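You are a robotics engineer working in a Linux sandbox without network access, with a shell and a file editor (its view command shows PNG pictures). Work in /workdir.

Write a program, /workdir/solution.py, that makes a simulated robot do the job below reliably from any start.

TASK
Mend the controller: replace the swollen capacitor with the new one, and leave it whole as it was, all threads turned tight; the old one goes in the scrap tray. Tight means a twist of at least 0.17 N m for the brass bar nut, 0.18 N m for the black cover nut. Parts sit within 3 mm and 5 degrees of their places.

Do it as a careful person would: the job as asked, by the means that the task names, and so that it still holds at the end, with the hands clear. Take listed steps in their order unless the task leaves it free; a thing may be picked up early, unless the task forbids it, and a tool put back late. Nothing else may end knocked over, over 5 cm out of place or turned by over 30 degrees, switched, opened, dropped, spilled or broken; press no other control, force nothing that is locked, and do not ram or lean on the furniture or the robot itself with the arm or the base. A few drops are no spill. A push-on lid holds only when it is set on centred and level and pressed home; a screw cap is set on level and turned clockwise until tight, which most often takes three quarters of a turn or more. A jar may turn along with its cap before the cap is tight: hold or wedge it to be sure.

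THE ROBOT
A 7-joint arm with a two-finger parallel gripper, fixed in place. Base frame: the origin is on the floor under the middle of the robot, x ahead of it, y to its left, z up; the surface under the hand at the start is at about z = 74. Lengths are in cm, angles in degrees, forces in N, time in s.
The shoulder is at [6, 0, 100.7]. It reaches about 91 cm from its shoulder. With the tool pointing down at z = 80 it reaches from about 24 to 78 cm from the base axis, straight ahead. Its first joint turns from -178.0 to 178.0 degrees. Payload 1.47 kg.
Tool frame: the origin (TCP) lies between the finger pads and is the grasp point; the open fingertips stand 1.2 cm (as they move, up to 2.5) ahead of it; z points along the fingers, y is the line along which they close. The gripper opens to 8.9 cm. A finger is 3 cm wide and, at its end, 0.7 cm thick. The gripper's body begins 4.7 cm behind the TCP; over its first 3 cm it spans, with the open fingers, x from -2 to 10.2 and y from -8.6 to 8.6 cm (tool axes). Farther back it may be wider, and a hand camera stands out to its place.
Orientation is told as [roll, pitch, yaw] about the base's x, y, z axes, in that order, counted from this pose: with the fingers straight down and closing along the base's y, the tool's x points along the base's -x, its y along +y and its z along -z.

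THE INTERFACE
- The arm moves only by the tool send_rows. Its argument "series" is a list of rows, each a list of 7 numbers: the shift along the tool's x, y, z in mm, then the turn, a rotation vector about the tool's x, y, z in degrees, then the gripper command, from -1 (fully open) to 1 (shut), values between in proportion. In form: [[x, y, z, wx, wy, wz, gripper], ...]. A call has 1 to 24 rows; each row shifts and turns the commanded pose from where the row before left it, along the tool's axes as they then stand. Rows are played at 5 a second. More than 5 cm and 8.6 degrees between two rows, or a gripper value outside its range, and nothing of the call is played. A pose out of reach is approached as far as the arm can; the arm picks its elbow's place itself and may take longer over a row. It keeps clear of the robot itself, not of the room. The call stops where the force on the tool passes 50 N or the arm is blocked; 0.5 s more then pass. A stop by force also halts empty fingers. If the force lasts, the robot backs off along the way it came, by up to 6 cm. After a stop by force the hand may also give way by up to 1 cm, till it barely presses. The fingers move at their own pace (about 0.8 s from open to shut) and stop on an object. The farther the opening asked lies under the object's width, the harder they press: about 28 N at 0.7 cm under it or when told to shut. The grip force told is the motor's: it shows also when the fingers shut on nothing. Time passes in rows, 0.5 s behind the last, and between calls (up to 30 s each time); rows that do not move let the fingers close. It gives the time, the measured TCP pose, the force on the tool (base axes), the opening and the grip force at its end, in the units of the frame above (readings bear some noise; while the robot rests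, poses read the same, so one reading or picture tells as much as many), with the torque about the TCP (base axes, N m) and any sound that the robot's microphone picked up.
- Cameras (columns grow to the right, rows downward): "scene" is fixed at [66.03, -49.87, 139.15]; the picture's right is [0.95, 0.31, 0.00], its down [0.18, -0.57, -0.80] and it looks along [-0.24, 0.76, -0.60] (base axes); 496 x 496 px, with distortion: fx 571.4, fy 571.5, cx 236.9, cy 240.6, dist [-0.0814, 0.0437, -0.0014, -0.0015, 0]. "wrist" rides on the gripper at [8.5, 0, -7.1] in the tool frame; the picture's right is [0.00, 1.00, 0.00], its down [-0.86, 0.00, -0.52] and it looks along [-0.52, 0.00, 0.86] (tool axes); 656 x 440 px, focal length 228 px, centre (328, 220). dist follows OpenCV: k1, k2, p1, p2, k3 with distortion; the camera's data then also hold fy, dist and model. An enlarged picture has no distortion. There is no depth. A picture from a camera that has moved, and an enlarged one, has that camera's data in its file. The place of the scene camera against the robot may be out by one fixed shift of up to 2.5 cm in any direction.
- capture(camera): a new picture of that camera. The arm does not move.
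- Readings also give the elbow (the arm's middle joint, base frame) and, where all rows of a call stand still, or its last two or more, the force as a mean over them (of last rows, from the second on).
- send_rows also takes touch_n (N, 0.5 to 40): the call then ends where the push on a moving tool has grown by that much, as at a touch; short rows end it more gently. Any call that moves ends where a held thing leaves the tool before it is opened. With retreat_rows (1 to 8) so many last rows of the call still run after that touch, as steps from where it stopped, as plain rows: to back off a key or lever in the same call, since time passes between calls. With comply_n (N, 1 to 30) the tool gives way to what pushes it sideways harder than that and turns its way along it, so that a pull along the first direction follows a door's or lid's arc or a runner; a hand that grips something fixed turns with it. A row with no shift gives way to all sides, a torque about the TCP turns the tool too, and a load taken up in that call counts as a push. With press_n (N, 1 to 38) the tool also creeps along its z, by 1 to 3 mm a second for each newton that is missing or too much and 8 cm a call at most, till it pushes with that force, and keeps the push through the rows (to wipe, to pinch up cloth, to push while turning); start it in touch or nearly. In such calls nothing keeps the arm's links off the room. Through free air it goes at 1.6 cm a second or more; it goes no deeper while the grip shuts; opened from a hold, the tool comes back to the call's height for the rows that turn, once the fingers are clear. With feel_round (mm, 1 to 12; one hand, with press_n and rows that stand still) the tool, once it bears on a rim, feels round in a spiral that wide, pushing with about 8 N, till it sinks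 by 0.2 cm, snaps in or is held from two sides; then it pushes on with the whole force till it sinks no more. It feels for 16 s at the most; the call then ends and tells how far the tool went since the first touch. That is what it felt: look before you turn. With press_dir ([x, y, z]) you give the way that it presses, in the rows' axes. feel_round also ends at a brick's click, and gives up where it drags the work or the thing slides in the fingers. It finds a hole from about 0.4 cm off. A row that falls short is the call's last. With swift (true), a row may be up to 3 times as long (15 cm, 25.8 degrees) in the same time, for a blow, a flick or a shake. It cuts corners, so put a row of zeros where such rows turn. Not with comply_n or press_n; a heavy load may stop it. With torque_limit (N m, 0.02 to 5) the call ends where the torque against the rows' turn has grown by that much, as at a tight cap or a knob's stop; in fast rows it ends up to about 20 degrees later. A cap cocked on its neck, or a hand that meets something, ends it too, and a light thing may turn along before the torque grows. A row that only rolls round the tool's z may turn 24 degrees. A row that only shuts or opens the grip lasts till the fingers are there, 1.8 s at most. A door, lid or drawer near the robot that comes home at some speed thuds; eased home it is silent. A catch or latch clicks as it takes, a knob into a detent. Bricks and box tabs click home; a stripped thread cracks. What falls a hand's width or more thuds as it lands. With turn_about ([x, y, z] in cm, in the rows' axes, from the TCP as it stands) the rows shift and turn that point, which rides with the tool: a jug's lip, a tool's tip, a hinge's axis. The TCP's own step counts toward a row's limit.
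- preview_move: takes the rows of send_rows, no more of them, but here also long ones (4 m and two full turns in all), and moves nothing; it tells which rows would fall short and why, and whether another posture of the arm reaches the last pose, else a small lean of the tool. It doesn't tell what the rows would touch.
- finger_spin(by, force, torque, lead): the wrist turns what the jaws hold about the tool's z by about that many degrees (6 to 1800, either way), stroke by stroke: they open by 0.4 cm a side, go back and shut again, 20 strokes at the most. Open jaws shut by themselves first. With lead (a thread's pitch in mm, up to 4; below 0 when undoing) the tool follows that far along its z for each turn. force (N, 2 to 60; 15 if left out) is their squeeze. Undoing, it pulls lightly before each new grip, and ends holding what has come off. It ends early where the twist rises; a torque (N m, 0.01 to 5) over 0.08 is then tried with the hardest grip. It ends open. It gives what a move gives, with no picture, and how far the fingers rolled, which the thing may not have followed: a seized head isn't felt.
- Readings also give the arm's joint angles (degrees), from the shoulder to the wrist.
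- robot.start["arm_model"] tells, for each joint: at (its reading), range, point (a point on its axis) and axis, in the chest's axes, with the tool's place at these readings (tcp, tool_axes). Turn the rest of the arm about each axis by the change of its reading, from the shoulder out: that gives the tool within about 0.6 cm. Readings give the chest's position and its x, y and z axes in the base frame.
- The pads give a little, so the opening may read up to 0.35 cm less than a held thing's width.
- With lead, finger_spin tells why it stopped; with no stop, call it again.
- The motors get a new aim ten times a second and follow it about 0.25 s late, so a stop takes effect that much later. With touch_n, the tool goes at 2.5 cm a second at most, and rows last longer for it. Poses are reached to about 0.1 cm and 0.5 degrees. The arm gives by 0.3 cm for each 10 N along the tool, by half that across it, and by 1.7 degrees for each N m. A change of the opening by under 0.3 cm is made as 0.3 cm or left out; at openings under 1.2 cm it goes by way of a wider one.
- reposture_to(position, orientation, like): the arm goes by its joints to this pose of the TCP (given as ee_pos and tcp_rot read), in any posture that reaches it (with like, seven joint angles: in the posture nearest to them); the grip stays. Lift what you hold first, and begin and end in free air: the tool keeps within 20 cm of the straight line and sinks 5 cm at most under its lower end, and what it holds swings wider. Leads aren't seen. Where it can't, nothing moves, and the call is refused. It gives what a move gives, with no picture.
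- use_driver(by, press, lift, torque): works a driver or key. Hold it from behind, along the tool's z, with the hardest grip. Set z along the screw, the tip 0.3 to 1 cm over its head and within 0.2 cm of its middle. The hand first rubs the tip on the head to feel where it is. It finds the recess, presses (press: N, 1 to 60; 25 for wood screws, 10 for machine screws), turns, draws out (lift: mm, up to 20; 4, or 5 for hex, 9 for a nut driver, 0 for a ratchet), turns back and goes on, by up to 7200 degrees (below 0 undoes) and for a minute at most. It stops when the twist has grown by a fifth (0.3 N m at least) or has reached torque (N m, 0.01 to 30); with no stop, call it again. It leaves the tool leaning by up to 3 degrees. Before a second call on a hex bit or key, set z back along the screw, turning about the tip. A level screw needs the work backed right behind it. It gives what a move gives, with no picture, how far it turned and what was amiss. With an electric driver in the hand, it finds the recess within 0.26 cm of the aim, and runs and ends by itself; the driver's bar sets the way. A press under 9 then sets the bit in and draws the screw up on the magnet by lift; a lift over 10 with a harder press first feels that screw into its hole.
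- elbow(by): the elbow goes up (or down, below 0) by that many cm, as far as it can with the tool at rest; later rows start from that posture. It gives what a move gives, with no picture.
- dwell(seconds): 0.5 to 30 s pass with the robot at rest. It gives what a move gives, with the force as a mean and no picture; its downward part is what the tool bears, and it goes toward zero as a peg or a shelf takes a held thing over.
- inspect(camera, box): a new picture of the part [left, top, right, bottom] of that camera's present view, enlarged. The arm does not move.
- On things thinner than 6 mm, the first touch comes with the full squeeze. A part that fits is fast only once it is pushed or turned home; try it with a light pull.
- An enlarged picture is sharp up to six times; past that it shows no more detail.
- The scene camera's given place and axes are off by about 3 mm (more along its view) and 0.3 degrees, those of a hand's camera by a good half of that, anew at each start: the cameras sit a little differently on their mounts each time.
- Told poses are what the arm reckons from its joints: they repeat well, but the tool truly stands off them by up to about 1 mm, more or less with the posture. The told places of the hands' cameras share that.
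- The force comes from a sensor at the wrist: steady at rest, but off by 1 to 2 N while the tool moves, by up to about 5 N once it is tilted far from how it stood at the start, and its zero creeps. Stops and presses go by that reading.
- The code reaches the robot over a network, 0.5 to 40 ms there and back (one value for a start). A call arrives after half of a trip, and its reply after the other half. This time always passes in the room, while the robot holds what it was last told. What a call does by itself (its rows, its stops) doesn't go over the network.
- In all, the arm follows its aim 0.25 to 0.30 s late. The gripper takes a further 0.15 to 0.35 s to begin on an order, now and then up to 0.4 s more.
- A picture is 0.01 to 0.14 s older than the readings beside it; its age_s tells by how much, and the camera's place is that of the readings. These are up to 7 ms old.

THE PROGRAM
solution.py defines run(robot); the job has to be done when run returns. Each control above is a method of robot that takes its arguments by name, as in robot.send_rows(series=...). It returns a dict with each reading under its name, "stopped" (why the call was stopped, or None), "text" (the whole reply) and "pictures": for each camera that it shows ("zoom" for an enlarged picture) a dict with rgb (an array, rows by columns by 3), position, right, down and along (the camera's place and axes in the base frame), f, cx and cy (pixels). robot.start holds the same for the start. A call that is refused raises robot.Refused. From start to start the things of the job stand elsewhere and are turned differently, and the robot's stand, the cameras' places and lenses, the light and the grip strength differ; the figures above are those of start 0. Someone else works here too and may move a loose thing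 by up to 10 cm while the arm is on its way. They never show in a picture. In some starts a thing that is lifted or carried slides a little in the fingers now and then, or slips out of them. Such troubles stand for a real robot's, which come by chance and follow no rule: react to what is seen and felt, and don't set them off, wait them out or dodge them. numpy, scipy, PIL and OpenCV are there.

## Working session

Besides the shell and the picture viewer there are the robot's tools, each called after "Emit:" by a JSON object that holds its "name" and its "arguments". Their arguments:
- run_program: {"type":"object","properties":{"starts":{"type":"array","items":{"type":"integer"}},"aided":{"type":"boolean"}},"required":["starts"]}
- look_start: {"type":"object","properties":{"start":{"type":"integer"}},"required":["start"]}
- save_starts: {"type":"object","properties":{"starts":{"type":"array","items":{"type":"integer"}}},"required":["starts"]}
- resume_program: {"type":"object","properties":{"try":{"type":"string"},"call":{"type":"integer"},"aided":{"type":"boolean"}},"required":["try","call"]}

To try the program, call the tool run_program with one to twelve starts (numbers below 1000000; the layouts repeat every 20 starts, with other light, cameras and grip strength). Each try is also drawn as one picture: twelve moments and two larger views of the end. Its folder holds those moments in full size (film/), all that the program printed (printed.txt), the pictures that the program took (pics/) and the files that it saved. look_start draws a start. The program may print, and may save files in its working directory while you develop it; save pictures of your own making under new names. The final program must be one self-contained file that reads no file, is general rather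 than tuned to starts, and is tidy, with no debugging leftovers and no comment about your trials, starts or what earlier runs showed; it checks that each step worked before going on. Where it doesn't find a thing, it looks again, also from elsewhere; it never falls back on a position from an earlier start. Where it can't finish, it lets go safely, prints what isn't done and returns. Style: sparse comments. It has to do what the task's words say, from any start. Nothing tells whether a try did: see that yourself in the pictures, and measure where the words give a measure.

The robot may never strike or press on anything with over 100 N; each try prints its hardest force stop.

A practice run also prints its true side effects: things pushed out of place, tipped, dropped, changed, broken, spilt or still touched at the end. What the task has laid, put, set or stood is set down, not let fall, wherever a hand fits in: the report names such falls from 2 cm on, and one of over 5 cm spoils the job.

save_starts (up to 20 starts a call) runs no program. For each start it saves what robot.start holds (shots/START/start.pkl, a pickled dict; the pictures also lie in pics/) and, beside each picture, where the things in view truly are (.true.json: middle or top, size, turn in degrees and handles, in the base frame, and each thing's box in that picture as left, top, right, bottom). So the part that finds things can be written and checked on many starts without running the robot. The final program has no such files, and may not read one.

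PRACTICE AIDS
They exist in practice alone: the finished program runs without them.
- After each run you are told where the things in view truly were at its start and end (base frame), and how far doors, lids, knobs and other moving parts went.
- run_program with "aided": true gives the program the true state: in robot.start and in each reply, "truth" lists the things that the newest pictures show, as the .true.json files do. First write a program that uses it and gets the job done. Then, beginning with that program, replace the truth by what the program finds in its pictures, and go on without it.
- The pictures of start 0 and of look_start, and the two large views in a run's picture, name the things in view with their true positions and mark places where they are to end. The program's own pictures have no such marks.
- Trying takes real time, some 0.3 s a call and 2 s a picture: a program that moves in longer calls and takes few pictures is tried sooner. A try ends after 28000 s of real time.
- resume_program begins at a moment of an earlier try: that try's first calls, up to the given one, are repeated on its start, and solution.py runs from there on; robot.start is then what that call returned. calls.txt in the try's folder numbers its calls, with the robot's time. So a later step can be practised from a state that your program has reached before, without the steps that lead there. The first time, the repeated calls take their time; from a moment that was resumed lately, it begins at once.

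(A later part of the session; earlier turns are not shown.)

View /workdir/pics/a.png

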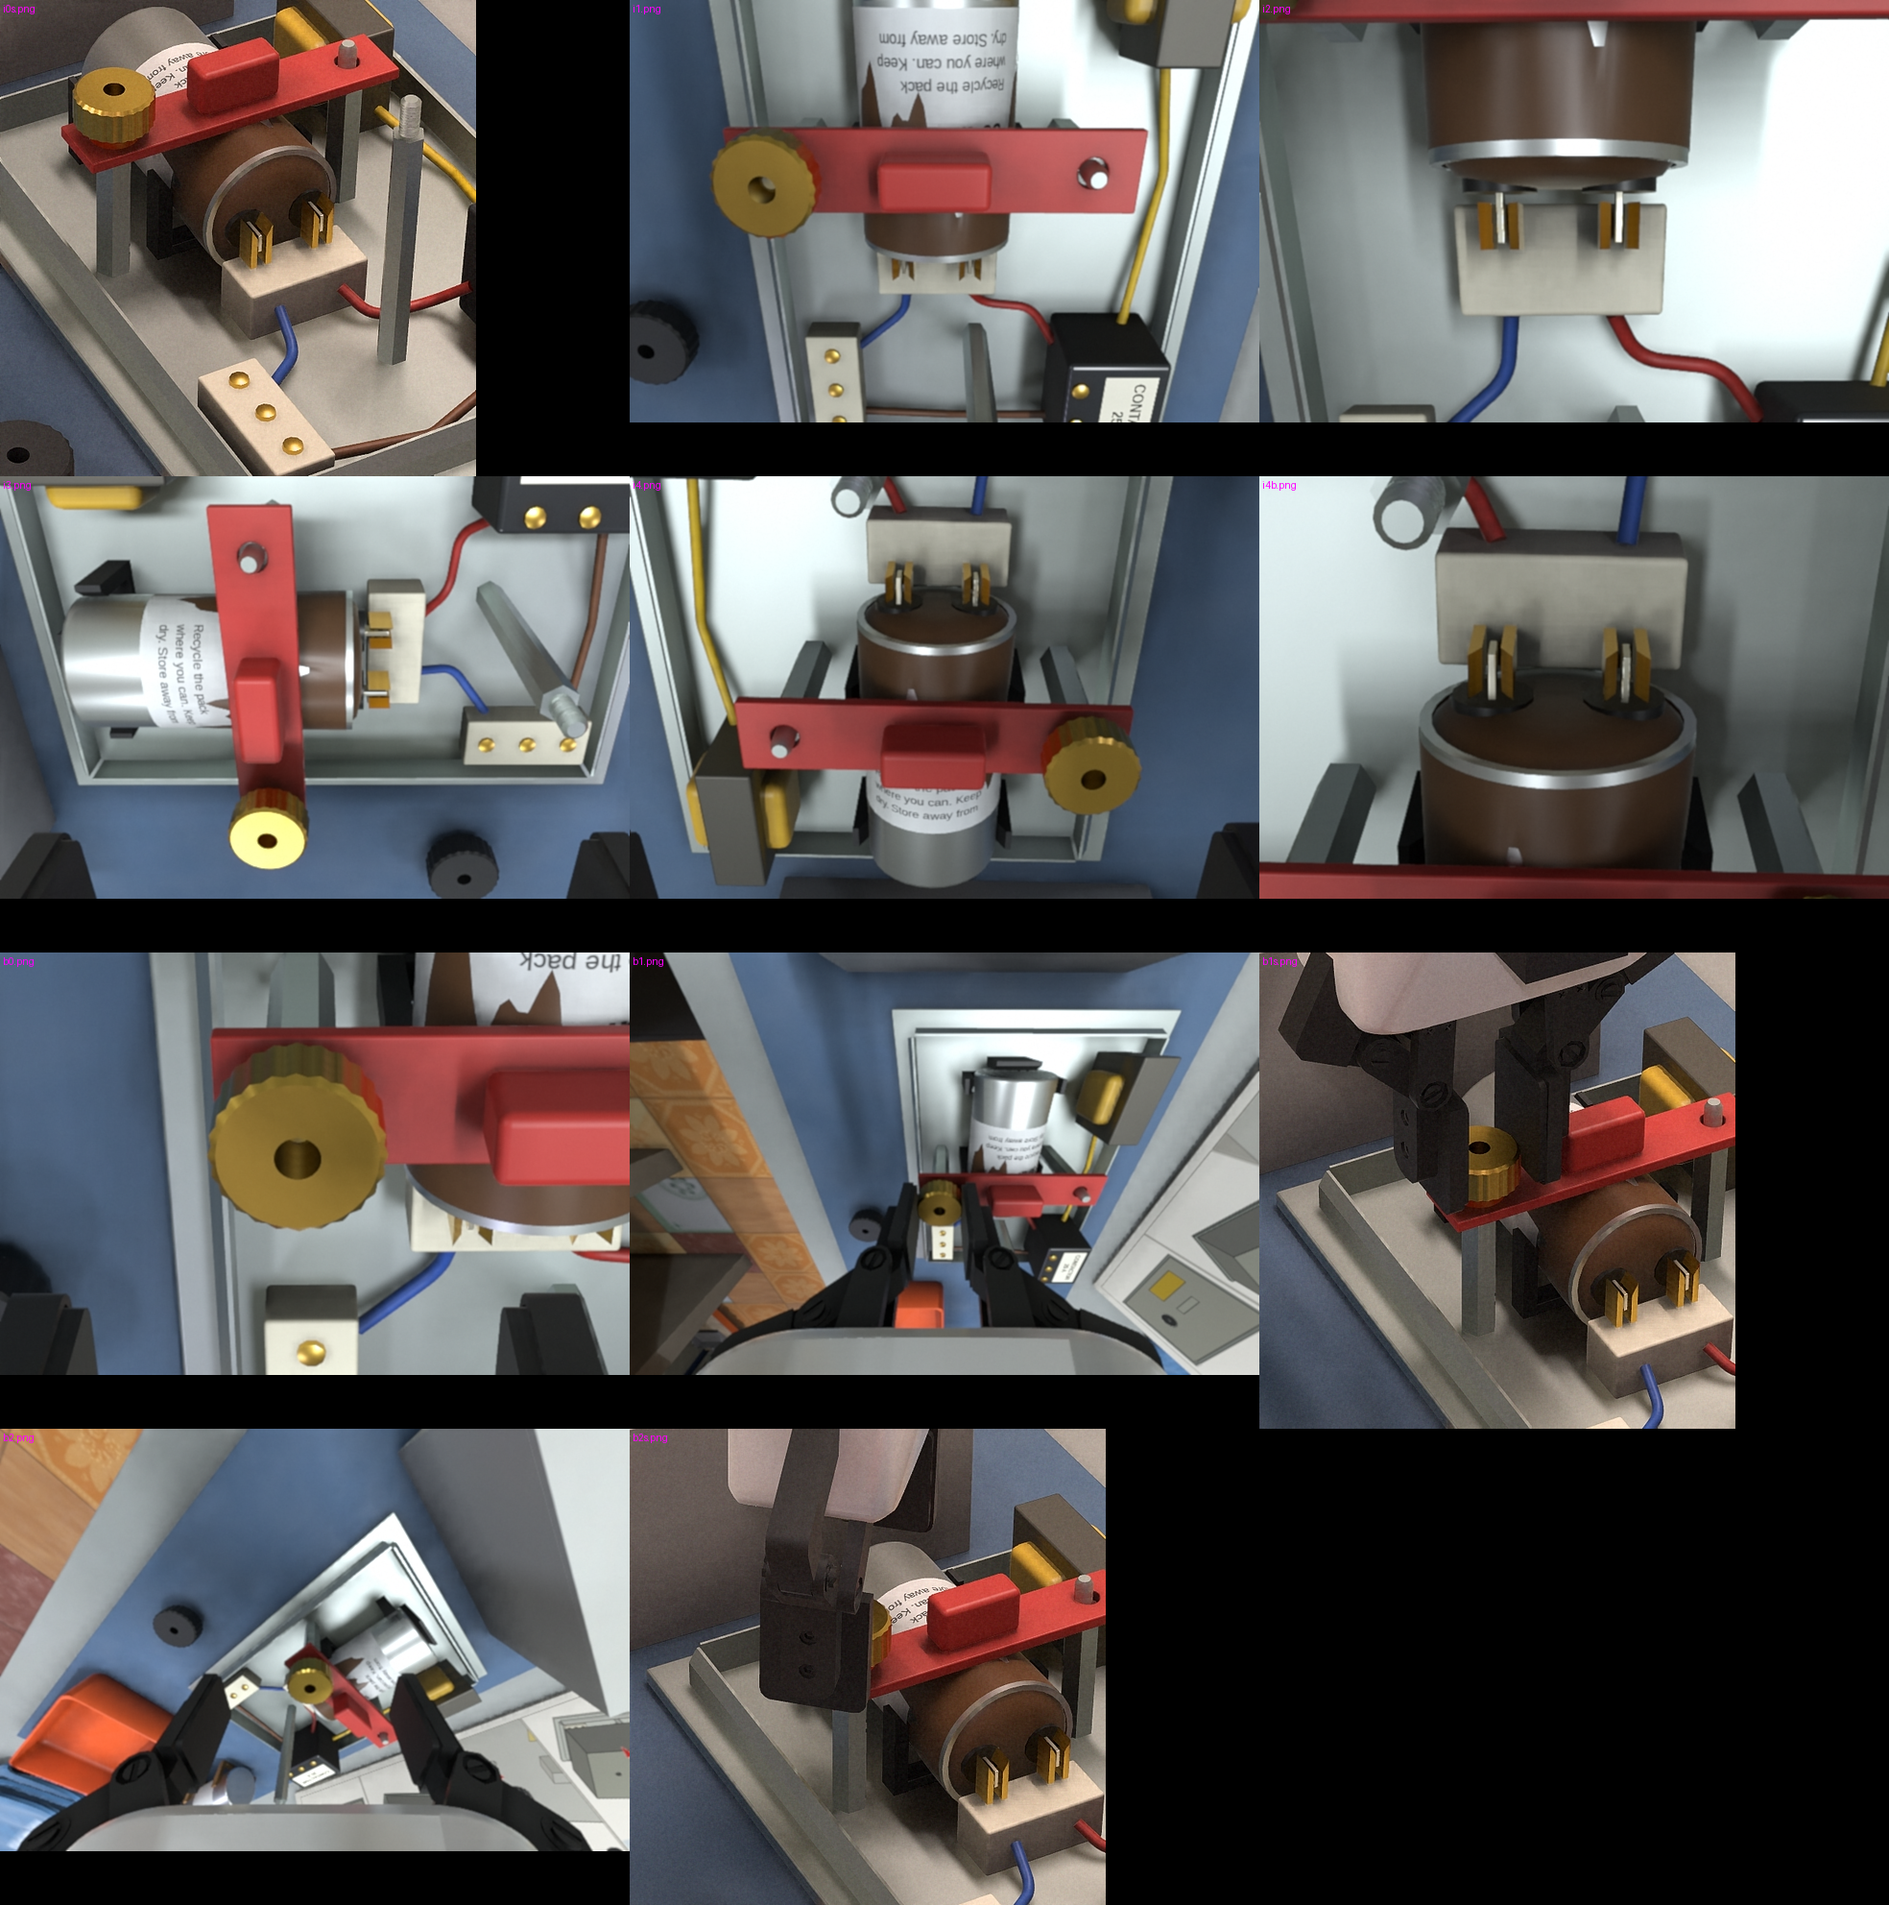

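```bash
cd /workdir; cat > dev/lib1.py <<'EOF'
import numpy as np, cv2, pickle
from scipy.spatial.transform import Rotation as Rot

R0 = np.diag([-1.0, 1.0, -1.0])
def rot_of(rpy): return Rot.from_euler('xyz', rpy, degrees=True).as_matrix() @ R0
def down(yaw): return rot_of([0, 0, yaw])
def Rz(a): return Rot.from_euler('z', a, degrees=True).as_matrix()
def rv(w): return Rot.from_rotvec(w, degrees=True).as_matrix()
def width(w): return float(np.clip(1 - 2 * w / 8.9, -1, 1))

class Arm:
    def __init__(s, robot):
        s.r = robot; s.take(robot.start); s.sync(); s.g = 1.0 if robot.start['finger_force'] > 5 else width(robot.start['grip_width'])
    def take(s, rep):
        if 'ee_pos' in rep:
            s.last = rep
            s.p = np.array(rep['ee_pos'], float); s.R = rot_of(rep['tcp_rot'])
        return rep
    def sync(s): s.cp, s.cR = s.p.copy(), s.R.copy()
    def send(s, rows, tag='', **kw):
        rows = [[float(v) for v in r] for r in rows]
        p0 = s.cp.copy()
        rep = s.take(s.r.send_rows(series=rows, **kw))
        for r in rows:
            s.cp = s.cp + s.cR @ np.array(r[:3]) / 10; s.cR = s.cR @ rv(r[3:6])
        if rep['stopped']:
            d = s.cp - p0
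            if 'row\'s line' in rep['stopped'] and np.linalg.norm(d) > 1e-6 and not np.any(np.array(rows)[:, 3:6].round(0)):
                d /= np.linalg.norm(d); s.cp = p0 + d * (d @ (s.p - p0))
            else: s.sync()
        if tag is not None: s.show(tag)
        return rep
    def rows(s, p, R, g, step=3.0, astep=8.0):
        d = np.array(p) - s.cp
        w = Rot.from_matrix(s.cR.T @ R).as_rotvec(degrees=True)
        n = int(max(1, np.ceil(np.linalg.norm(d) / step), np.ceil(np.linalg.norm(w) / astep)))
        out = []; Rc = s.cR.copy(); dR = rv(w / n)
        for i in range(n):
            out.append([*(Rc.T @ d / n * 10), *(w / n), g]); Rc = Rc @ dR
        return out
    def move(s, p, R=None, g=None, step=3.0, tag='move', still=0, **kw):
        R = s.cR if R is None else R
        if g is not None: s.g = g
        while True:
            rows = s.rows(p, R, s.g, step) + [[0] * 6 + [s.g]] * still
            rep = s.send(rows[:24], tag, **kw)
            if len(rows) <= 24 or rep['stopped']: break
        return rep
    def roll(s, by, rise=0, astep=24, **kw):
        n = int(np.ceil(abs(by) / astep))
        return s.send([[0, 0, -rise * 10 / n, 0, 0, by / n, s.g]] * n, 'roll', **kw)
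    def grip(s, g):
        s.g = g
        return s.send([[0, 0, 0, 0, 0, 0, g]], 'grip')
    def dwell(s, t=0.5):
        rep = s.take(s.r.dwell(seconds=t)); s.show('dwell'); return rep
    def show(s, tag):
        r = s.last
        e = (s.p - s.cp) * 10; ew = Rot.from_matrix(s.R @ s.cR.T).as_rotvec(degrees=True)
        print(tag, 't', r.get('time_s'), r.get('ee_pos'), r.get('tcp_rot'), 'err', e.round(1), ew.round(1), 'F', r.get('mean force', r.get('force')), 'T', r.get('ft_torque'), 'w', r.get('grip_width'), r.get('finger_force'), 'j7', r.get('joint angles')[6], r.get('stopped') or '', *[f'{k}={r[k]}' for k in r if 'sound' in k or 'hear' in k])
    def save(s, name, pic):
        cv2.imwrite(name + '.png', pic['rgb'][:, :, ::-1])
        pickle.dump(dict(pic, tcp=s.p, tcpR=s.R), open(name + '.pkl', 'wb'))
    def zoom(s, name, cam, box):
        rep = s.r.inspect(camera=cam, box=[int(v) for v in box])
        s.save(name, rep['pictures']['zoom']); return rep
    def cap(s, name, cam='wrist'):
        rep = s.r.capture(camera=cam)
        s.save(name, rep['pictures'][cam]); return rep
    def look(s, name, P, half=60):
        q = s.R.T @ (P - s.p) - [8.5, 0, -7.14]
        z = q @ [-0.5177, 0, 0.8556]
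        u = 328 + 227.6 * q[1] / z; v = 220 + 227.6 * (q @ [-0.8556, 0, -0.5177]) / z
        return s.zoom(name, 'wrist', [max(0, u - half * 1.49), max(0, v - half), min(656, u + half * 1.49), min(440, v + half)])
    def tr(s, *ns):
        seen = {}
        for cam in ('scene',):
            for t in s.r.capture(camera=cam)['truth']:
                if any(n in t['name'] for n in ns) and 'centre' in t: seen[t['name']] = t
        for t in seen.values(): print('   TRUE', t['name'], t['centre'], t['yaw'], t['tilt'], t['foot_top_z'])
EOF
cat dev/lib1.py > solution.py; cat >> solution.py <<'EOF'

def run(robot):
    a = Arm(robot)
    c = np.array([48.7, 23.8, 0]); yaw = -45
    K = lambda x, y, z: c + Rz(yaw) @ np.array([x, y, z])
    D = down(yaw)
    P = K(-22, -3, 90)
    a.move(P, D)
    a.dwell(); a.dwell(2)
    for d in ([2, 0, 0], [0, 0, 0], [0, 2, 0], [0, 0, 0], [0, 0, 2], [0, 0, 0], [0, 0, -2], [0, 0, 0]):
        a.move(P + d, D)
    print('small steps')
    for i in range(8): a.move(P + [0.03 * (i + 1), 0, 0], D)
    for i in range(8): a.move(P + [0.24 - 0.03 * (i + 1), 0, 0], D)
    print('closed loop')
    for d in ([5, 0, 0], [0, 5, 0], [-3, -3, -4]):
        T = P + d
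        a.move(T, D)
        for i in range(4):
            a.move(a.cp + (T - a.p), D @ a.R.T @ a.cR, tag=None); print('   res', ((a.p - T) * 10).round(1), a.last['tcp_rot'])
    a.move(P, D)
    for i in range(5): a.roll(48)
    a.roll(-240)
    a.move(P + [0, 0, -5], D, step=0.25)
    a.move(P + [0, 0, 0], D, step=0.25)
    a.move(P + [0, 0, -5], D, step=0.25, touch_n=3)
    for w in (3.2, 3.0, 2.8, 2.5, 2.9, 2.0, 1.5, 1.0): a.grip(width(w))
    print(robot.preview_move(series=[[0, 0, 0, 0, 0, 300, 0]]))
    print(robot.reposture_to(position=[float(v) for v in P], orientation=[0, 0, -45], like=[50, 0, 0, 120, 0, 60, -80]))
EOF
```

```text
(no output)
```

Emit:
{"name": "run_program", "arguments": {"starts": [0], "aided": true}}

```text
start 0: the program ran to its end; ended at 68 s after 62 calls; force stops 0; side effects: none; picture: runs/006_start0/film.png
truly, at the start (base frame, cm): new capacitor middle [68.2, 10.6, 77.5], turned 45.0 degrees; controller cover middle [48.7, 23.8, 81.1], turned -45.0 degrees; black cover nut middle [52.6, 19.9, 85.5], turned -45.0 degrees; scrap tray top [58.6, -0.9, 75.3], turned -45.0 degrees; blue kit board middle [45.8, 22.4, 76.0], turned -45.0 degrees; controller chassis middle [48.7, 23.8, 80.1], turned -45.0 degrees
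truly, at the end (base frame, cm): new capacitor middle [68.2, 10.6, 77.5], turned 45.0 degrees; controller cover middle [48.7, 23.8, 81.1], turned -45.0 degrees; black cover nut middle [52.6, 19.9, 85.5], turned -45.0 degrees; scrap tray top [58.6, -0.9, 75.3], turned -45.0 degrees; blue kit board middle [45.8, 22.4, 76.0], turned -45.0 degrees; controller chassis middle [48.7, 23.8, 80.1], turned -45.0 degrees; controller leaflet middle [66.1, 43.1, 87.3], turned -50.0 degrees; short return bend middle [22.8, 75.2, 76.7], turned -45.0 degrees
, 'tilt': 0, 'foot_top_z': [74.0, 100.5]}, {'name': 'short return bend', 'centre': [18.9, 71.4, 76.7], 'size': [4.8, 1.3, 3.9], 'yaw': -45.0, 'tilt': 0, 'foot_top_z': [74.8, 78.7]}, {'name': 'short return bend', 'centre': [22.8, 75.2, 76.7], 'size': [4.8, 1.3, 3.9], 'yaw': -45.0, 'tilt': 0, 'foot_top_z': [74.8, 78.7]}, {'name': 'short return bend', 'centre': [13.5, 76.7, 76.7], 'size': [4.8, 1.3, 3.9], 'yaw': -45.0, 'tilt': 0, 'foot_top_z': [74.8, 78.7]}], 'pictures': {}}
{'stopped': None, 'text': 'time_s: 68.5\nee_pos: [31.0, 37.21, 90.03]\ntcp_rot: [0.1, 0.0, -45.0]\nforce: [0.2, -0.2, 0.2]\nft_torque: [0.04, 0.04, -0.01]\ngrip_width: 0.96\nfinger_force: 0.0\njoint angles: [40.8, 0.6, 15.3, 127.9, -0.2, 51.4, -78.8]\nelbow: [9.19, 4.59, 129.88]\nchest position: [0.0, 0.01, 100.7]\nchest axes: [[1.0, 0.0, 0.0], [0.0, 1.0, 0.0], [0.0, 0.0, 1.0]]', 'time_s': 68.5, 'ee_pos': [31.0, 37.21, 90.03], 'tcp_rot': [0.1, 0.0, -45.0], 'force': [0.2, -0.2, 0.2], 'ft_torque': [0.04, 0.04, -0.01], 'grip_width': 0.96, 'finger_force': 0.0, 'joint angles': [40.8, 0.6, 15.3, 127.9, -0.2, 51.4, -78.8], 'elbow': [9.19, 4.59, 129.88], 'chest position': [0.0, 0.01, 100.7], 'chest axes': [[1.0, 0.0, 0.0], [0.0, 1.0, 0.0], [0.0, 0.0, 1.0]], 'truth': [{'name':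 'new capacitor', 'centre': [68.2, 10.6, 77.5], 'size': [4.5, 4.4, 10.2], 'yaw': 45.0, 'tilt': 90, 'foot_top_z': [75.3, 79.7]}, {'name': 'controller cover', 'centre': [48.7, 23.8, 81.1], 'size': [22.0, 16.0, 11.2], 'yaw': -45.0, 'tilt': 0, 'foot_top_z': [75.5, 86.7], 'handles': [[47.2, 25.3, 85.7]]}, {'name': 'black cover nut', 'centre': [52.6, 19.9, 85.5], 'size': [3.2, 3.2, 2.0], 'yaw': -45.0, 'tilt': 0, 'foot_top_z': [84.5, 86.5]}, {'name': 'scrap tray', 'top': [58.6, -0.9, 75.3], 'size': [15.4, 9.4], 'yaw': -45.0}, {'name': 'blue kit board', 'centre': [45.8, 22.4, 76.0], 'size': [72.0, 29.0, 4.0], 'yaw': -45.0, 'tilt': 0, 'foot_top_z': [74.0, 78.0]}, {'name': 'controller chassis', 'centre': [48.7, 23.8, 80.1], 'size': [23.2, 17.2, 10.4], 'yaw': -45.0, 'tilt': 0, 'foot_top_z': [74.9, 85.3]}, {'name': 'controller leaflet', 'centre': [66.1, 43.1, 87.3], 'size': [42.0, 19.3, 26.5], 'yaw': -50.0, 'tilt': 0, 'foot_top_z': [74.0, 100.5]}, {'name': 'short return bend', 'centre': [18.9, 71.4, 76.7], 'size': [4.8, 1.3, 3.9], 'yaw': -45.0, 'tilt': 0, 'foot_top_z': [74.8, 78.7]}, {'name': 'short return bend', 'centre': [22.8, 75.2, 76.7], 'size': [4.8, 1.3, 3.9], 'yaw': -45.0, 'tilt': 0, 'foot_top_z': [74.8, 78.7]}], 'pictures': {}}
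```

```bash
cd /workdir; cut -c1-700 runs/006_start0/printed.txt
```

```text
move t 2.0 [31.07, 37.32, 90.05] [0.1, 0.1, -45.2] err [0.5 0.8 0.5] [ 0.1 -0.  -0.2] F [-0.1, 0.4, -0.1] T [-0.06, -0.02, 0.01] w 8.88 0.1 j7 -78.7 
dwell t 3.0 [31.01, 37.29, 89.98] [0.2, 0.1, -45.0] err [-0.1  0.5 -0.2] [ 0.2 -0.1 -0. ] F [-0.15, 0.01, 0.05] T [0.02, -0.02, -0.01] w 8.88 0.0 j7 -78.9 
dwell t 5.5 [31.01, 37.29, 89.98] [0.2, 0.1, -45.0] err [-0.1  0.5 -0.2] [ 0.2 -0.1 -0. ] F [-0.15, 0.01, 0.06] T [0.01, -0.03, -0.01] w 8.88 0.0 j7 -78.9 
move t 6.2 [33.03, 37.25, 90.02] [0.1, 0.1, -45.0] err [0.1 0.1 0.2] [ 0.1  0.  -0. ] F [0.0, -0.1, 0.0] T [0.0, -0.01, -0.01] w 8.88 0.1 j7 -80.9 
move t 7.0 [31.03, 37.21, 89.96] [0.2, 0.1, -45.0] err [ 0.1 -0.3 -0.4] [ 0.2 -0.1 -0. ] F [0.0, 0.2, -0.1] T [-0.02, 0.01, 0.0] w 8.88 0.0 j7 -78.9 
move t 7.7 [31.05, 39.27, 89.99] [0.1, 0.1, -45.0] err [ 0.3  0.3 -0.1] [ 0.1  0.  -0. ] F [-0.1, 0.1, 0.1] T [0.0, -0.01, -0.02] w 8.88 0.0 j7 -77.2 
move t 8.5 [31.07, 37.24, 89.98] [0.2, 0.1, -45.0] err [ 0.5  0.  -0.2] [ 0.2 -0.1 -0. ] F [-0.1, 0.2, 0.0] T [-0.03, -0.02, -0.02] w 8.88 0.0 j7 -79.0 
move t 9.2 [30.96, 37.22, 92.0] [0.2, 0.1, -45.0] err [-0.6 -0.2  0. ] [ 0.2 -0.1 -0. ] F [-0.2, 0.1, 0.0] T [-0.01, -0.03, -0.01] w 8.88 0.0 j7 -79.0 
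move t 10.0 [31.02, 37.31, 90.0] [0.1, 0.1, -45.0] err [-0.   0.7  0. ] [ 0.1  0.  -0. ] F [-0.1, -0.2, 0.0] T [0.04, 0.0, -0.01] w 8.88 0.1 j7 -78.8 
move t 10.7 [31.01, 37.27, 88.05] [0.2, 0.1, -45.0] err [-0.1  0.3  0.5] [ 0.2 -0.1 -0. ] F [0.0, -0.1, 0.1] T [0.04, -0.02, -0.02] w 8.88 0.1 j7 -78.7 
move t 11.4 [31.03, 37.22, 90.04] [0.2, 0.1, -45.0] err [ 0.1 -0.2  0.4] [ 0.2 -0.1 -0. ] F [0.0, -0.2, -0.3] T [0.04, -0.02, -0.01] w 8.88 0.1 j7 -79.0 
small steps
move t 12.2 [31.04, 37.24, 90.05] [0.2, 0.1, -45.0] err [-0.1  0.   0.5] [ 0.2 -0.1 -0. ] F [-0.2, -0.1, -0.1] T [0.01, -0.03, -0.01] w 8.88 0.1 j7 -79.0 
move t 12.9 [31.04, 37.24, 90.04] [0.1, 0.1, -45.0] err [-0.4  0.   0.4] [ 0.1  0.  -0. ] F [-0.1, 0.0, -0.1] T [0.0, -0.02, -0.01] w 8.88 0.1 j7 -79.0 
move t 13.7 [31.15, 37.24, 90.04] [0.1, 0.1, -45.0] err [0.4 0.  0.4] [ 0.1  0.  -0. ] F [-0.1, 0.0, -0.2] T [0.01, -0.03, -0.01] w 8.88 0.0 j7 -79.0 
move t 14.4 [31.14, 37.25, 90.04] [0.1, 0.1, -45.0] err [-0.   0.1  0.4] [ 0.1  0.  -0. ] F [-0.1, 0.0, 0.0] T [0.02, -0.03, -0.01] w 8.88 0.2 j7 -79.0 
move t 15.2 [31.14, 37.25, 90.04] [0.2, 0.1, -45.0] err [-0.3  0.1  0.4] [ 0.2 -0.1 -0. ] F [-0.1, -0.1, -0.1] T [0.02, -0.03, -0.01] w 8.88 0.1 j7 -79.0 
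move t 15.9 [31.14, 37.25, 90.04] [0.1, 0.1, -45.0] err [-0.6  0.1  0.4] [ 0.1  0.  -0. ] F [-0.1, 0.0, 0.0] T [0.01, -0.03, -0.02] w 8.88 0.2 j7 -79.0 
move t 16.7 [31.26, 37.29, 90.04] [0.1, 0.1, -45.0] err [0.3 0.5 0.4] [ 0.1  0.  -0. ] F [0.0, 0.0, -0.1] T [0.0, 0.0, -0.01] w 8.88 0.0 j7 -79.1 
move t 17.4 [31.25, 37.3, 90.04] [0.1, 0.1, -45.0] err [-0.1  0.6  0.4] [ 0.1  0.  -0. ] F [-0.1, 0.0, 0.0] T [0.01, 0.0, -0.01] w 8.88 0.1 j7 -79.1 
move t 18.1 [31.25, 37.3, 90.04] [0.1, 0.1, -45.0] err [0.2 0.6 0.4] [ 0.1  0.  -0. ] F [0.0, 0.0, 0.0] T [0.01, -0.01, -0.01] w 8.88 0.0 j7 -79.1 
move t 18.9 [31.25, 37.3, 90.04] [0.1, 0.1, -45.0] err [0.5 0.6 0.4] [ 0.1  0.  -0. ] F [0.0, 0.0, 0.0] T [0.01, -0.01, -0.01] w 8.88 0.1 j7 -79.1 
move t 19.6 [31.16, 37.26, 90.06] [0.2, 0.1, -45.0] err [-0.1  0.2  0.6] [ 0.2 -0.1 -0. ] F [0.1, -0.1, -0.1] T [0.02, 0.01, -0.01] w 8.88 0.0 j7 -79.0 
move t 20.4 [31.17, 37.25, 90.06] [0.1, 0.1, -45.0] err [0.3 0.1 0.6] [ 0.1  0.  -0. ] F [0.1, 0.0, -0.1] T [0.01, 0.01, -0.01] w 8.88 0.1 j7 -79.0 
move t 21.1 [31.17, 37.25, 90.06] [0.1, 0.1, -45.0] err [0.6 0.1 0.6] [ 0.1  0.  -0. ] F [0.0, 0.0, -0.1] T [0.01, 0.0, -0.01] w 8.88 0.0 j7 -79.0 
move t 21.9 [31.17, 37.26, 90.06] [0.1, 0.1, -45.0] err [0.9 0.2 0.6] [ 0.1  0.  -0. ] F [0.0, 0.0, 0.0] T [0.01, 0.0, -0.01] w 8.88 0.0 j7 -79.0 
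move t 22.6 [31.03, 37.24, 90.04] [0.2, 0.1, -45.0] err [-0.2  0.   0.4] [ 0.2 -0.1 -0. ] F [-0.1, -0.1, 0.0] T [0.02, -0.01, -0.01] w 8.88 0.0 j7 -79.0 
move t 23.4 [31.04, 37.23, 90.04] [0.1, 0.1, -45.0] err [ 0.2 -0.1  0.4] [ 0.1  0.  -0. ] F [-0.1, 0.0, 0.1] T [0.01, -0.02, -0.01] w 8.88 0.1 j7 -79.0 
closed loop
move t 24.3 [36.01, 37.28, 90.03] [0.1, 0.2, -44.9] err [-0.1  0.4  0.3] [0.2 0.1 0.1] F [0.1, 0.3, 0.0] T [-0.02, 0.02, 0.0] w 8.88 0.1 j7 -83.6 
   res [0.3 0.3 0. ] [0.1, 0.1, -45.0]
   res [ 0.4 -0.7 -0.1] [-0.1, -0.4, -45.0]
   res [-0.6 -0.1 -0.1] [0.1, 0.1, -45.0]
   res [0.3 0.4 0. ] [0.2, 0.1, -45.0]
move t 28.4 [31.05, 42.3, 90.01] [0.2, 0.0, -45.0] err [0.3 0.6 0.1] [ 0.1 -0.1  0. ] F [0.1, -0.3, 0.0] T [0.06, 0.01, -0.01] w 8.88 0.0 j7 -74.5 
   res [ 0.6 -0.2  0.3] [0.2, 0.1, -45.0]
   res [-0.6 -0.4 -0.2] [-0.5, -0.1, -45.0]
   res [ 0.5 -0.1  0.1] [0.2, 0.1, -45.0]
   res [-1.   0.5  0. ] [0.1, 0.1, -45.0]
move t 32.8 [28.07, 34.27, 86.03] [0.3, 0.1, -45.0] err [0.5 0.3 0.3] [ 0.3 -0.1 -0. ] F [-0.1, 0.1, 0.2] T [0.0, -0.01, 0.0] w 8.88 0.1 j7 -78.3 
   res [-0.6 -0.2 -0.5] [-0.5, -0.1, -45.0]
   res [0.3 0.1 0.6] [0.2, 0.1, -45.0]
   res [ 0.3  0.1 -0.8] [0.2, 0.1, -45.0]
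   res [-0.9 -0.2  0.4] [-0.1, -0.4, -45.0]
move t 36.7 [31.02, 37.24, 89.98] [0.0, 0.1, -45.0] err [-0.   0.  -0.2] [0.1 0.1 0. ] F [0.0, -0.3, -0.1] T [0.04, -0.01, -0.01] w 8.88 0.1 j7 -78.9 
roll t 37.8 [31.01, 37.32, 90.0] [0.1, 0.0, -93.1] err [-0.1  0.8  0. ] [-0.  -0.1 -0.1] F [-0.1, -0.1, -0.1] T [0.03, -0.01, -0.01] w 8.88 0.1 j7 -30.6 
roll t 38.9 [31.0, 37.32, 90.0] [0.1, 0.0, -141.0] err [-0.2  0.8  0. ] [-0.1 -0.1 -0. ] F [0.0, -0.1, 0.1] T [0.03, -0.01, 0.0] w 8.88 0.1 j7 17.4 
roll t 39.8 [30.99, 37.33, 90.0] [0.1, 0.1, 170.9] err [-0.3  0.9  0. ] [-0.1 -0.1 -0.1] F [0.0, -0.2, 0.1] T [0.04, 0.01, 0.0] w 8.88 0.1 j7 65.5 
roll t 40.8 [30.99, 37.32, 90.01] [0.0, 0.1, 122.9] err [-0.3  0.8  0.1] [-0.1 -0.1 -0.1] F [0.0, -0.1, 0.1] T [0.02, 0.0, -0.01] w 8.88 0.1 j7 113.5 
roll t 41.7 [31.01, 37.31, 90.01] [0.0, 0.1, 74.9] err [-0.1  0.7  0.1] [-0.1  0.  -0.1] F [-0.1, -0.2, 0.0] T [0.04, -0.01, -0.01] w 8.88 0.0 j7 161.5 
roll t 44.3 [31.03, 37.28, 90.02] [0.0, 0.0, -44.9] err [0.1 0.4 0.2] [-0.   0.   0.1] F [0.1, -0.1, 0.2] T [0.02, 0.01, -0.01] w 8.88 0.0 j7 -78.8 
move t 48.8 [31.0, 37.27, 84.98] [0.0, 0.0, -44.9] err [-0.2  0.3 -0.2] [ 0.  -0.   0.1] F [0.0, -0.1, 0.1] T [0.04, -0.02, 0.0] w 8.88 0.0 j7 -77.3 
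move t 53.6 [31.02, 37.28, 90.02] [0.1, 0.0, -44.9] err [-0.   0.4  0.2] [ 0.1 -0.1  0.1] F [-0.1, -0.1, 0.0] T [0.04, -0.02, -0.02] w 8.88 0.1 j7 -78.7 
move t 58.3 [31.01, 37.27, 84.94] [0.0, 0.0, -45.0] err [-0.1  0.3 -0.6] [ 0. -0. -0.] F [0.1, -0.2, 0.2] T [0.03, 0.01, -0.01] w 8.88 0.1 j7 -77.2 
grip t 59.9 [31.02, 37.28, 84.95] [0.0, 0.0, -45.0] err [-0.   0.4 -0.5] [ 0. -0. -0.] F [0.14, -0.15, 0.19] T [0.02, 0.02, 0.0] w 3.16 0.0 j7 -77.2 
grip t 61.1 [31.02, 37.28, 84.95] [0.0, 0.0, -45.0] err [-0.   0.4 -0.5] [ 0. -0. -0.] F [0.14, -0.14, 0.22] T [0.02, 0.02, -0.01] w 2.88 0.0 j7 -77.2 
grip t 61.9 [31.02, 37.28, 84.95] [0.0, 0.0, -44.9] err [-0.   0.4 -0.5] [ 0.  -0.   0.1] F [0.15, -0.13, 0.2] T [0.02, 0.02, 0.0] w 2.88 0.1 j7 -77.2 
grip t 63.2 [31.02, 37.28, 84.95] [0.0, 0.0, -44.9] err [-0.   0.4 -0.5] [ 0.  -0.   0.1] F [0.17, -0.14, 0.2] T [0.02, 0.03, -0.01] w 2.48 0.0 j7 -77.2 
grip t 64.1 [31.02, 37.28, 84.95] [0.0, 0.0, -45.0] err [-0.   0.4 -0.5] [ 0. -0. -0.] F [0.18, -0.15, 0.2] T [0.03, 0.02, 0.0] w 2.88 0.1 j7 -77.2 
grip t 65.3 [31.02, 37.28, 84.95] [0.0, 0.0, -45.0] err [-0.   0.4 -0.5] [ 0. -0. -0.] F [0.19, -0.18, 0.19] T [0.03, 0.03, -0.01] w 1.96 0.0 j7 -77.2 
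grip t 66.2 [31.02, 37.28, 84.95] [0.0, 0.0, -45.0] err [-0.   0.4 -0.5] [ 0. -0. -0.] F [0.2, -0.17, 0.19] T [0.03, 0.04, -0.01] w 1.48 0.0 j7 -77.2 
grip t 67.5 [31.02, 37.28, 84.95] [0.0, 0.0, -45.0] err [-0.   0.4 -0.5] [ 0. -0. -0.] F [0.2, -0.19, 0.19] T [0.04, 0.02, 0.0] w 0.96 0.1 j7 -77.2 
{'stopped': None, 'text': "would fall short: row 1 (row 1: the arm would meet the robot's body; short by 0.0 cm and 18.0 degrees; another posture of the arm reaches the last pose)", 'would fall short': "row 1 (row 1: the arm would meet the robot's body; short by 0.0 cm and 18.0 degrees; another posture of the arm reaches the last pose)", 'truth': [{'name': 'new capacitor', 'centre': [68.2, 10.6, 77.5], 'size': [4.5, 4.4, 10.2], 'yaw': 45.0, 'tilt': 90, 'foot_top_z': [75.3, 79.7]}, {'name': 'controller cover', 'centre': [48.7, 23.8, 81.1], 'size': [22.0, 16.0, 11.2], 'yaw': -45.0, 'tilt': 0, 'foot_top_z': [75.5, 86.7], 'handles': [[47.2, 25.3, 85.7]]}, {'name': 'black cover nut', 'centre': [5
{'stopped': None, 'text': 'time_s: 68.5\nee_pos: [31.0, 37.21, 90.03]\ntcp_rot: [0.1, 0.0, -45.0]\nforce: [0.2, -0.2, 0.2]\nft_torque: [0.04, 0.04, -0.01]\ngrip_width: 0.96\nfinger_force: 0.0\njoint angles: [40.8, 0.6, 15.3, 127.9, -0.2, 51.4, -78.8]\nelbow: [9.19, 4.59, 129.88]\nchest position: [0.0, 0.01, 100.7]\nchest axes: [[1.0, 0.0, 0.0], [0.0, 1.0, 0.0], [0.0, 0.0, 1.0]]', 'time_s': 68.5, 'ee_pos': [31.0, 37.21, 90.03], 'tcp_rot': [0.1, 0.0, -45.0], 'force': [0.2, -0.2, 0.2], 'ft_torque': [0.04, 0.04, -0.01], 'grip_width': 0.96, 'finger_force': 0.0, 'joint angles': [40.8, 0.6, 15.3, 127.9, -0.2, 51.4, -78.8], 'elbow': [9.19, 4.59, 129.88], 'chest position': [0.0, 0.01, 100.7], 'chest 
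```

```bash
cd /workdir; cat > dev/ex1.py <<'EOF'

c = np.array([48.7, 23.8, 0]); yaw = -45
K = lambda x, y, z: c + Rz(yaw) @ np.array([x, y, z])
D = down(yaw)
def j7(a): return a.last['joint angles'][6]
def turn_to(a, ang):
    by = (yaw + ang - a.last['tcp_rot'][2]) * -1
    by = (by + 180) % 360 - 180
    if j7(a) + by > 170: by -= 360
    if j7(a) + by < -170: by += 360
    if abs(by) > 1: a.roll(by)
def undo(a, gap, name):
    for k in range(10):
        a.grip(1)
        by = -160 - j7(a)
        a.roll(by, rise=-by / 3600)
        p = a.cp.copy()
        rep = a.move(p + [0, 0, 0.4], step=0.1, touch_n=4, tag='pull')
        a.tr(name)
        if not rep['stopped']: return
        a.move(p)
        a.grip(width(gap))
        a.roll(160 - j7(a))
def put(a, x, y, z, w, R=D):
    a.move(K(x, y, z + 1), R, touch_n=15)
    a.move(K(x, y, z - 1), R, step=0.2, touch_n=2)
    a.grip(width(w))
EOF
cat dev/lib1.py dev/ex1.py > solution.py; cat >> solution.py <<'EOF'

def run(robot):
    a = Arm(robot)
    a.move(K(5.5, 0, 100), D, g=width(4.6))
    a.roll(160 - j7(a))
    a.move(K(5.5, 0, 89))
    a.move(K(5.5, 0, 87.4), touch_n=8)
    undo(a, 4.0, 'black')
    a.move(K(5.5, 0, 91))
    turn_to(a, 0)
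    a.move(K(-20, -13, 91), D)
    put(a, -20, -13, 77.8, 4.6)
    a.move(K(-20, -13, 91), D)
    a.move(K(-2, 0, 91), D, g=width(3))
    a.move(K(-2, 0, 87.4), D, touch_n=8)
    a.grip(1)
    a.move(K(-2, 0, 89), D, step=0.4)
    a.move(K(-2, 0, 98.5), D, step=1.5)
    a.move(K(-27, 0, 98.5), D)
    put(a, -27, 0, 86.9, 3)
    a.move(K(-27, 0, 92), D)
    a.tr('cover')
    a.move(K(-2.2, -5.7, 92), D, g=width(3.6))
    turn_to(a, -90)
    a.move(K(-2.2, -5.7, 83.65), touch_n=5)
    a.grip(1)
    a.zoom('b1s', 'scene', [200, 200, 290, 290])
    a.grip(width(3.0))
    a.roll(160 - j7(a))
    undo(a, 3.0, 'brass')
    a.move(K(-2.2, -5.7, 87))
    turn_to(a, 0)
    a.zoom('b2s', 'scene', [200, 200, 290, 290])
    a.move(K(7, -13.5, 87), D)
    put(a, 7, -13.5, 77.8, 3.6)
    a.move(K(7, -13.5, 90), D)
    a.move(K(-2.2, -1.5, 90), D, g=width(2.6))
    a.look('bar0', K(-2.2, -1.5, 81), 70)
    turn_to(a, -90)
    a.look('bar1', K(-2.2, -1.5, 81), 70)
    a.move(K(-2.2, -1.5, 83.55), touch_n=5)
    a.grip(1)
    a.look('bar2', K(-2.2, -1.5, 81), 90)
    a.move(K(-2.2, -1.5, 87), step=0.4, touch_n=8)
    a.look('bar3', K(-2.2, -1.5, 84), 90)
    a.move(K(-7, -13.5, 88))
    turn_to(a, 0)
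    put(a, -7, -13.5, 78, 2.6)
    a.move(K(-7, -13.5, 90), D)
    a.tr('bar', 'nut')
    a.move(K(-4, -1.5, 90), D, g=width(6))
    a.look('cap0', K(-4, -1.5, 80), 80)
    a.zoom('cap0s', 'scene', [200, 200, 310, 310])
EOF
```

```text
(no output)
```

Emit:
{"name": "run_program", "arguments": {"starts": [0], "aided": true}}

```text
start 0: the program ran to its end; ended at 174 s after 106 calls; force stops 0; side effects: none; picture: runs/007_start0/film.png
truly, at the start (base frame, cm): new capacitor middle [68.2, 10.6, 77.5], turned 45.0 degrees; controller cover middle [48.7, 23.8, 81.1], turned -45.0 degrees; black cover nut middle [52.6, 19.9, 85.5], turned -45.0 degrees; scrap tray top [58.6, -0.9, 75.3], turned -45.0 degrees; blue kit board middle [45.8, 22.4, 76.0], turned -45.0 degrees; controller chassis middle [48.7, 23.8, 80.1], turned -45.0 degrees
truly, at the end (base frame, cm): new capacitor middle [68.2, 10.6, 77.5], turned 45.0 degrees; red clamp bar middle [47.0, 21.8, 81.4], turned -40.0 degrees; controller cover middle [30.9, 41.5, 80.5], turned -45.0 degrees; brass bar nut middle [44.2, 18.5, 81.7], turned -23.0 degrees; black cover nut middle [25.3, 28.8, 75.9], turned -56.0 degrees; swollen capacitor middle [45.9, 22.6, 78.1], turned 51.0 degrees; scrap tray top [58.6, -1.0, 75.3], turned -45.0 degrees; controller chassis middle [49.5, 21.6, 80.1], turned -39.0 degrees; blue kit board middle [45.9, 22.4, 76.0], turned -45.0 degrees; controller leaflet middle [66.1, 43.1, 87.3], turned -50.0 degrees; scrap tray middle [58.6, -1.0, 76.6], turned -45.0 degrees
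.01] w 3.6 0.0 j7 -119.1 
move t 150.4 [44.11, 9.32, 90.0] [0.0, 0.0, -44.7] err [0.1 0.2 0. ] [0.  0.  0.3] F [-0.3, 0.0, -0.1] T [0.0, -0.05, -0.01] w 3.6 0.1 j7 -123.5 
move t 152.2 [46.06, 24.34, 90.0] [-0.1, 0.0, -44.8] err [-0.2  0.5  0. ] [-0.1  0.1  0.2] F [0.3, 0.3, 0.4] T [-0.02, 0.02, 0.0] w 2.6 0.0 j7 -102.3 
roll t 153.6 [46.1, 24.23, 90.02] [0.0, -0.1, -135.5] err [ 0.2 -0.6  0.2] [-0.1  0.1 -0.3] F [0.1, 0.3, -0.1] T [-0.02, 0.02, -0.01] w 2.6 0.2 j7 -12.1 
move t 156.5 [46.11, 24.28, 84.95] [0.0, -0.1, -135.2] err [ 0.3 -0.1  0. ] [-0.1  0.1  0. ] F [-0.6, 0.1, 1.3] T [-0.01, -0.02, -0.01] w 2.6 0.0 j7 -10.7 stopped in row 3: the force on the tool changed by as much as was asked; the commanded pose now lies on the row's line, as far along as the tool got
grip t 157.9 [46.11, 24.28, 84.94] [0.0, -0.1, -135.2] err [ 0.3 -0.1 -0.1] [-0.1  0.1  0. ] F [-0.08, 0.1, 0.2] T [0.0, 0.0, 0.0] w 0.0 22.6 j7 -10.7 
move t 159.7 [46.11, 24.24, 86.97] [0.0, -0.1, -135.2] err [ 0.3 -0.5 -0.3] [-0.1  0.1  0. ] F [-0.2, 0.0, -0.1] T [0.01, -0.03, -0.02] w 0.0 22.4 j7 -11.5 
move t 161.4 [34.24, 19.16, 87.98] [0.0, -0.1, -135.2] err [ 0.4 -0.4 -0.2] [-0.1  0.1  0. ] F [0.1, 0.0, 0.1] T [0.01, 0.01, -0.01] w 0.0 22.2 j7 -16.2 
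roll t 162.7 [34.29, 19.22, 87.96] [0.1, -0.1, -44.8] err [ 0.9  0.2 -0.4] [ 0.  -0.1  0.2] F [0.2, 0.2, 0.3] T [-0.02, 0.01, 0.01] w 0.0 23.1 j7 -102.1 
move t 166.9 [34.26, 19.16, 78.94] [0.0, -0.1, -44.9] err [ 0.6 -0.4 -0.6] [-0.1 -0.1  0.1] F [0.1, 0.2, 0.1] T [-0.01, 0.0, 0.0] w 0.0 22.3 j7 -101.1 
move t 169.6 [34.27, 19.21, 77.33] [0.0, -0.1, -44.9] err [0.7 0.1 0. ] [-0.1 -0.1  0.1] F [0.0, -0.1, 0.8] T [0.01, 0.01, -0.01] w 0.0 22.3 j7 -100.8 stopped in row 11: the force on the tool changed by as much as was asked; the commanded pose now lies on the row's line, as far along as the tool got
grip t 170.8 [34.32, 19.2, 77.41] [0.1, -0.1, -44.9] err [ 1.2 -0.   0.8] [ 0.  -0.1  0.1] F [0.57, 0.66, 1.23] T [0.04, 0.0, -0.03] w 2.6 0.0 j7 -100.9 
move t 172.3 [34.21, 19.16, 89.94] [0.1, -0.1, -44.9] err [ 0.1 -0.4 -0.6] [ 0.  -0.1  0.1] F [-0.1, 0.0, 0.1] T [0.02, -0.02, -0.01] w 2.6 0.0 j7 -102.2 
   TRUE red clamp bar [47.0, 21.8, 81.4] -40.0 0 [80.4, 82.4]
   TRUE brass bar nut [44.2, 18.5, 81.7] -23.0 0 [80.8, 82.5]
   TRUE black cover nut [25.3, 28.8, 75.9] -56.0 0 [74.9, 76.9]
move t 173.9 [44.87, 25.59, 89.99] [0.0, -0.1, -44.9] err [ 0.6  0.2 -0.1] [-0.1 -0.1  0.1] F [0.3, 0.1, 0.2] T [0.0, 0.02, -0.01] w 6.0 0.1 j7 -101.4
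```

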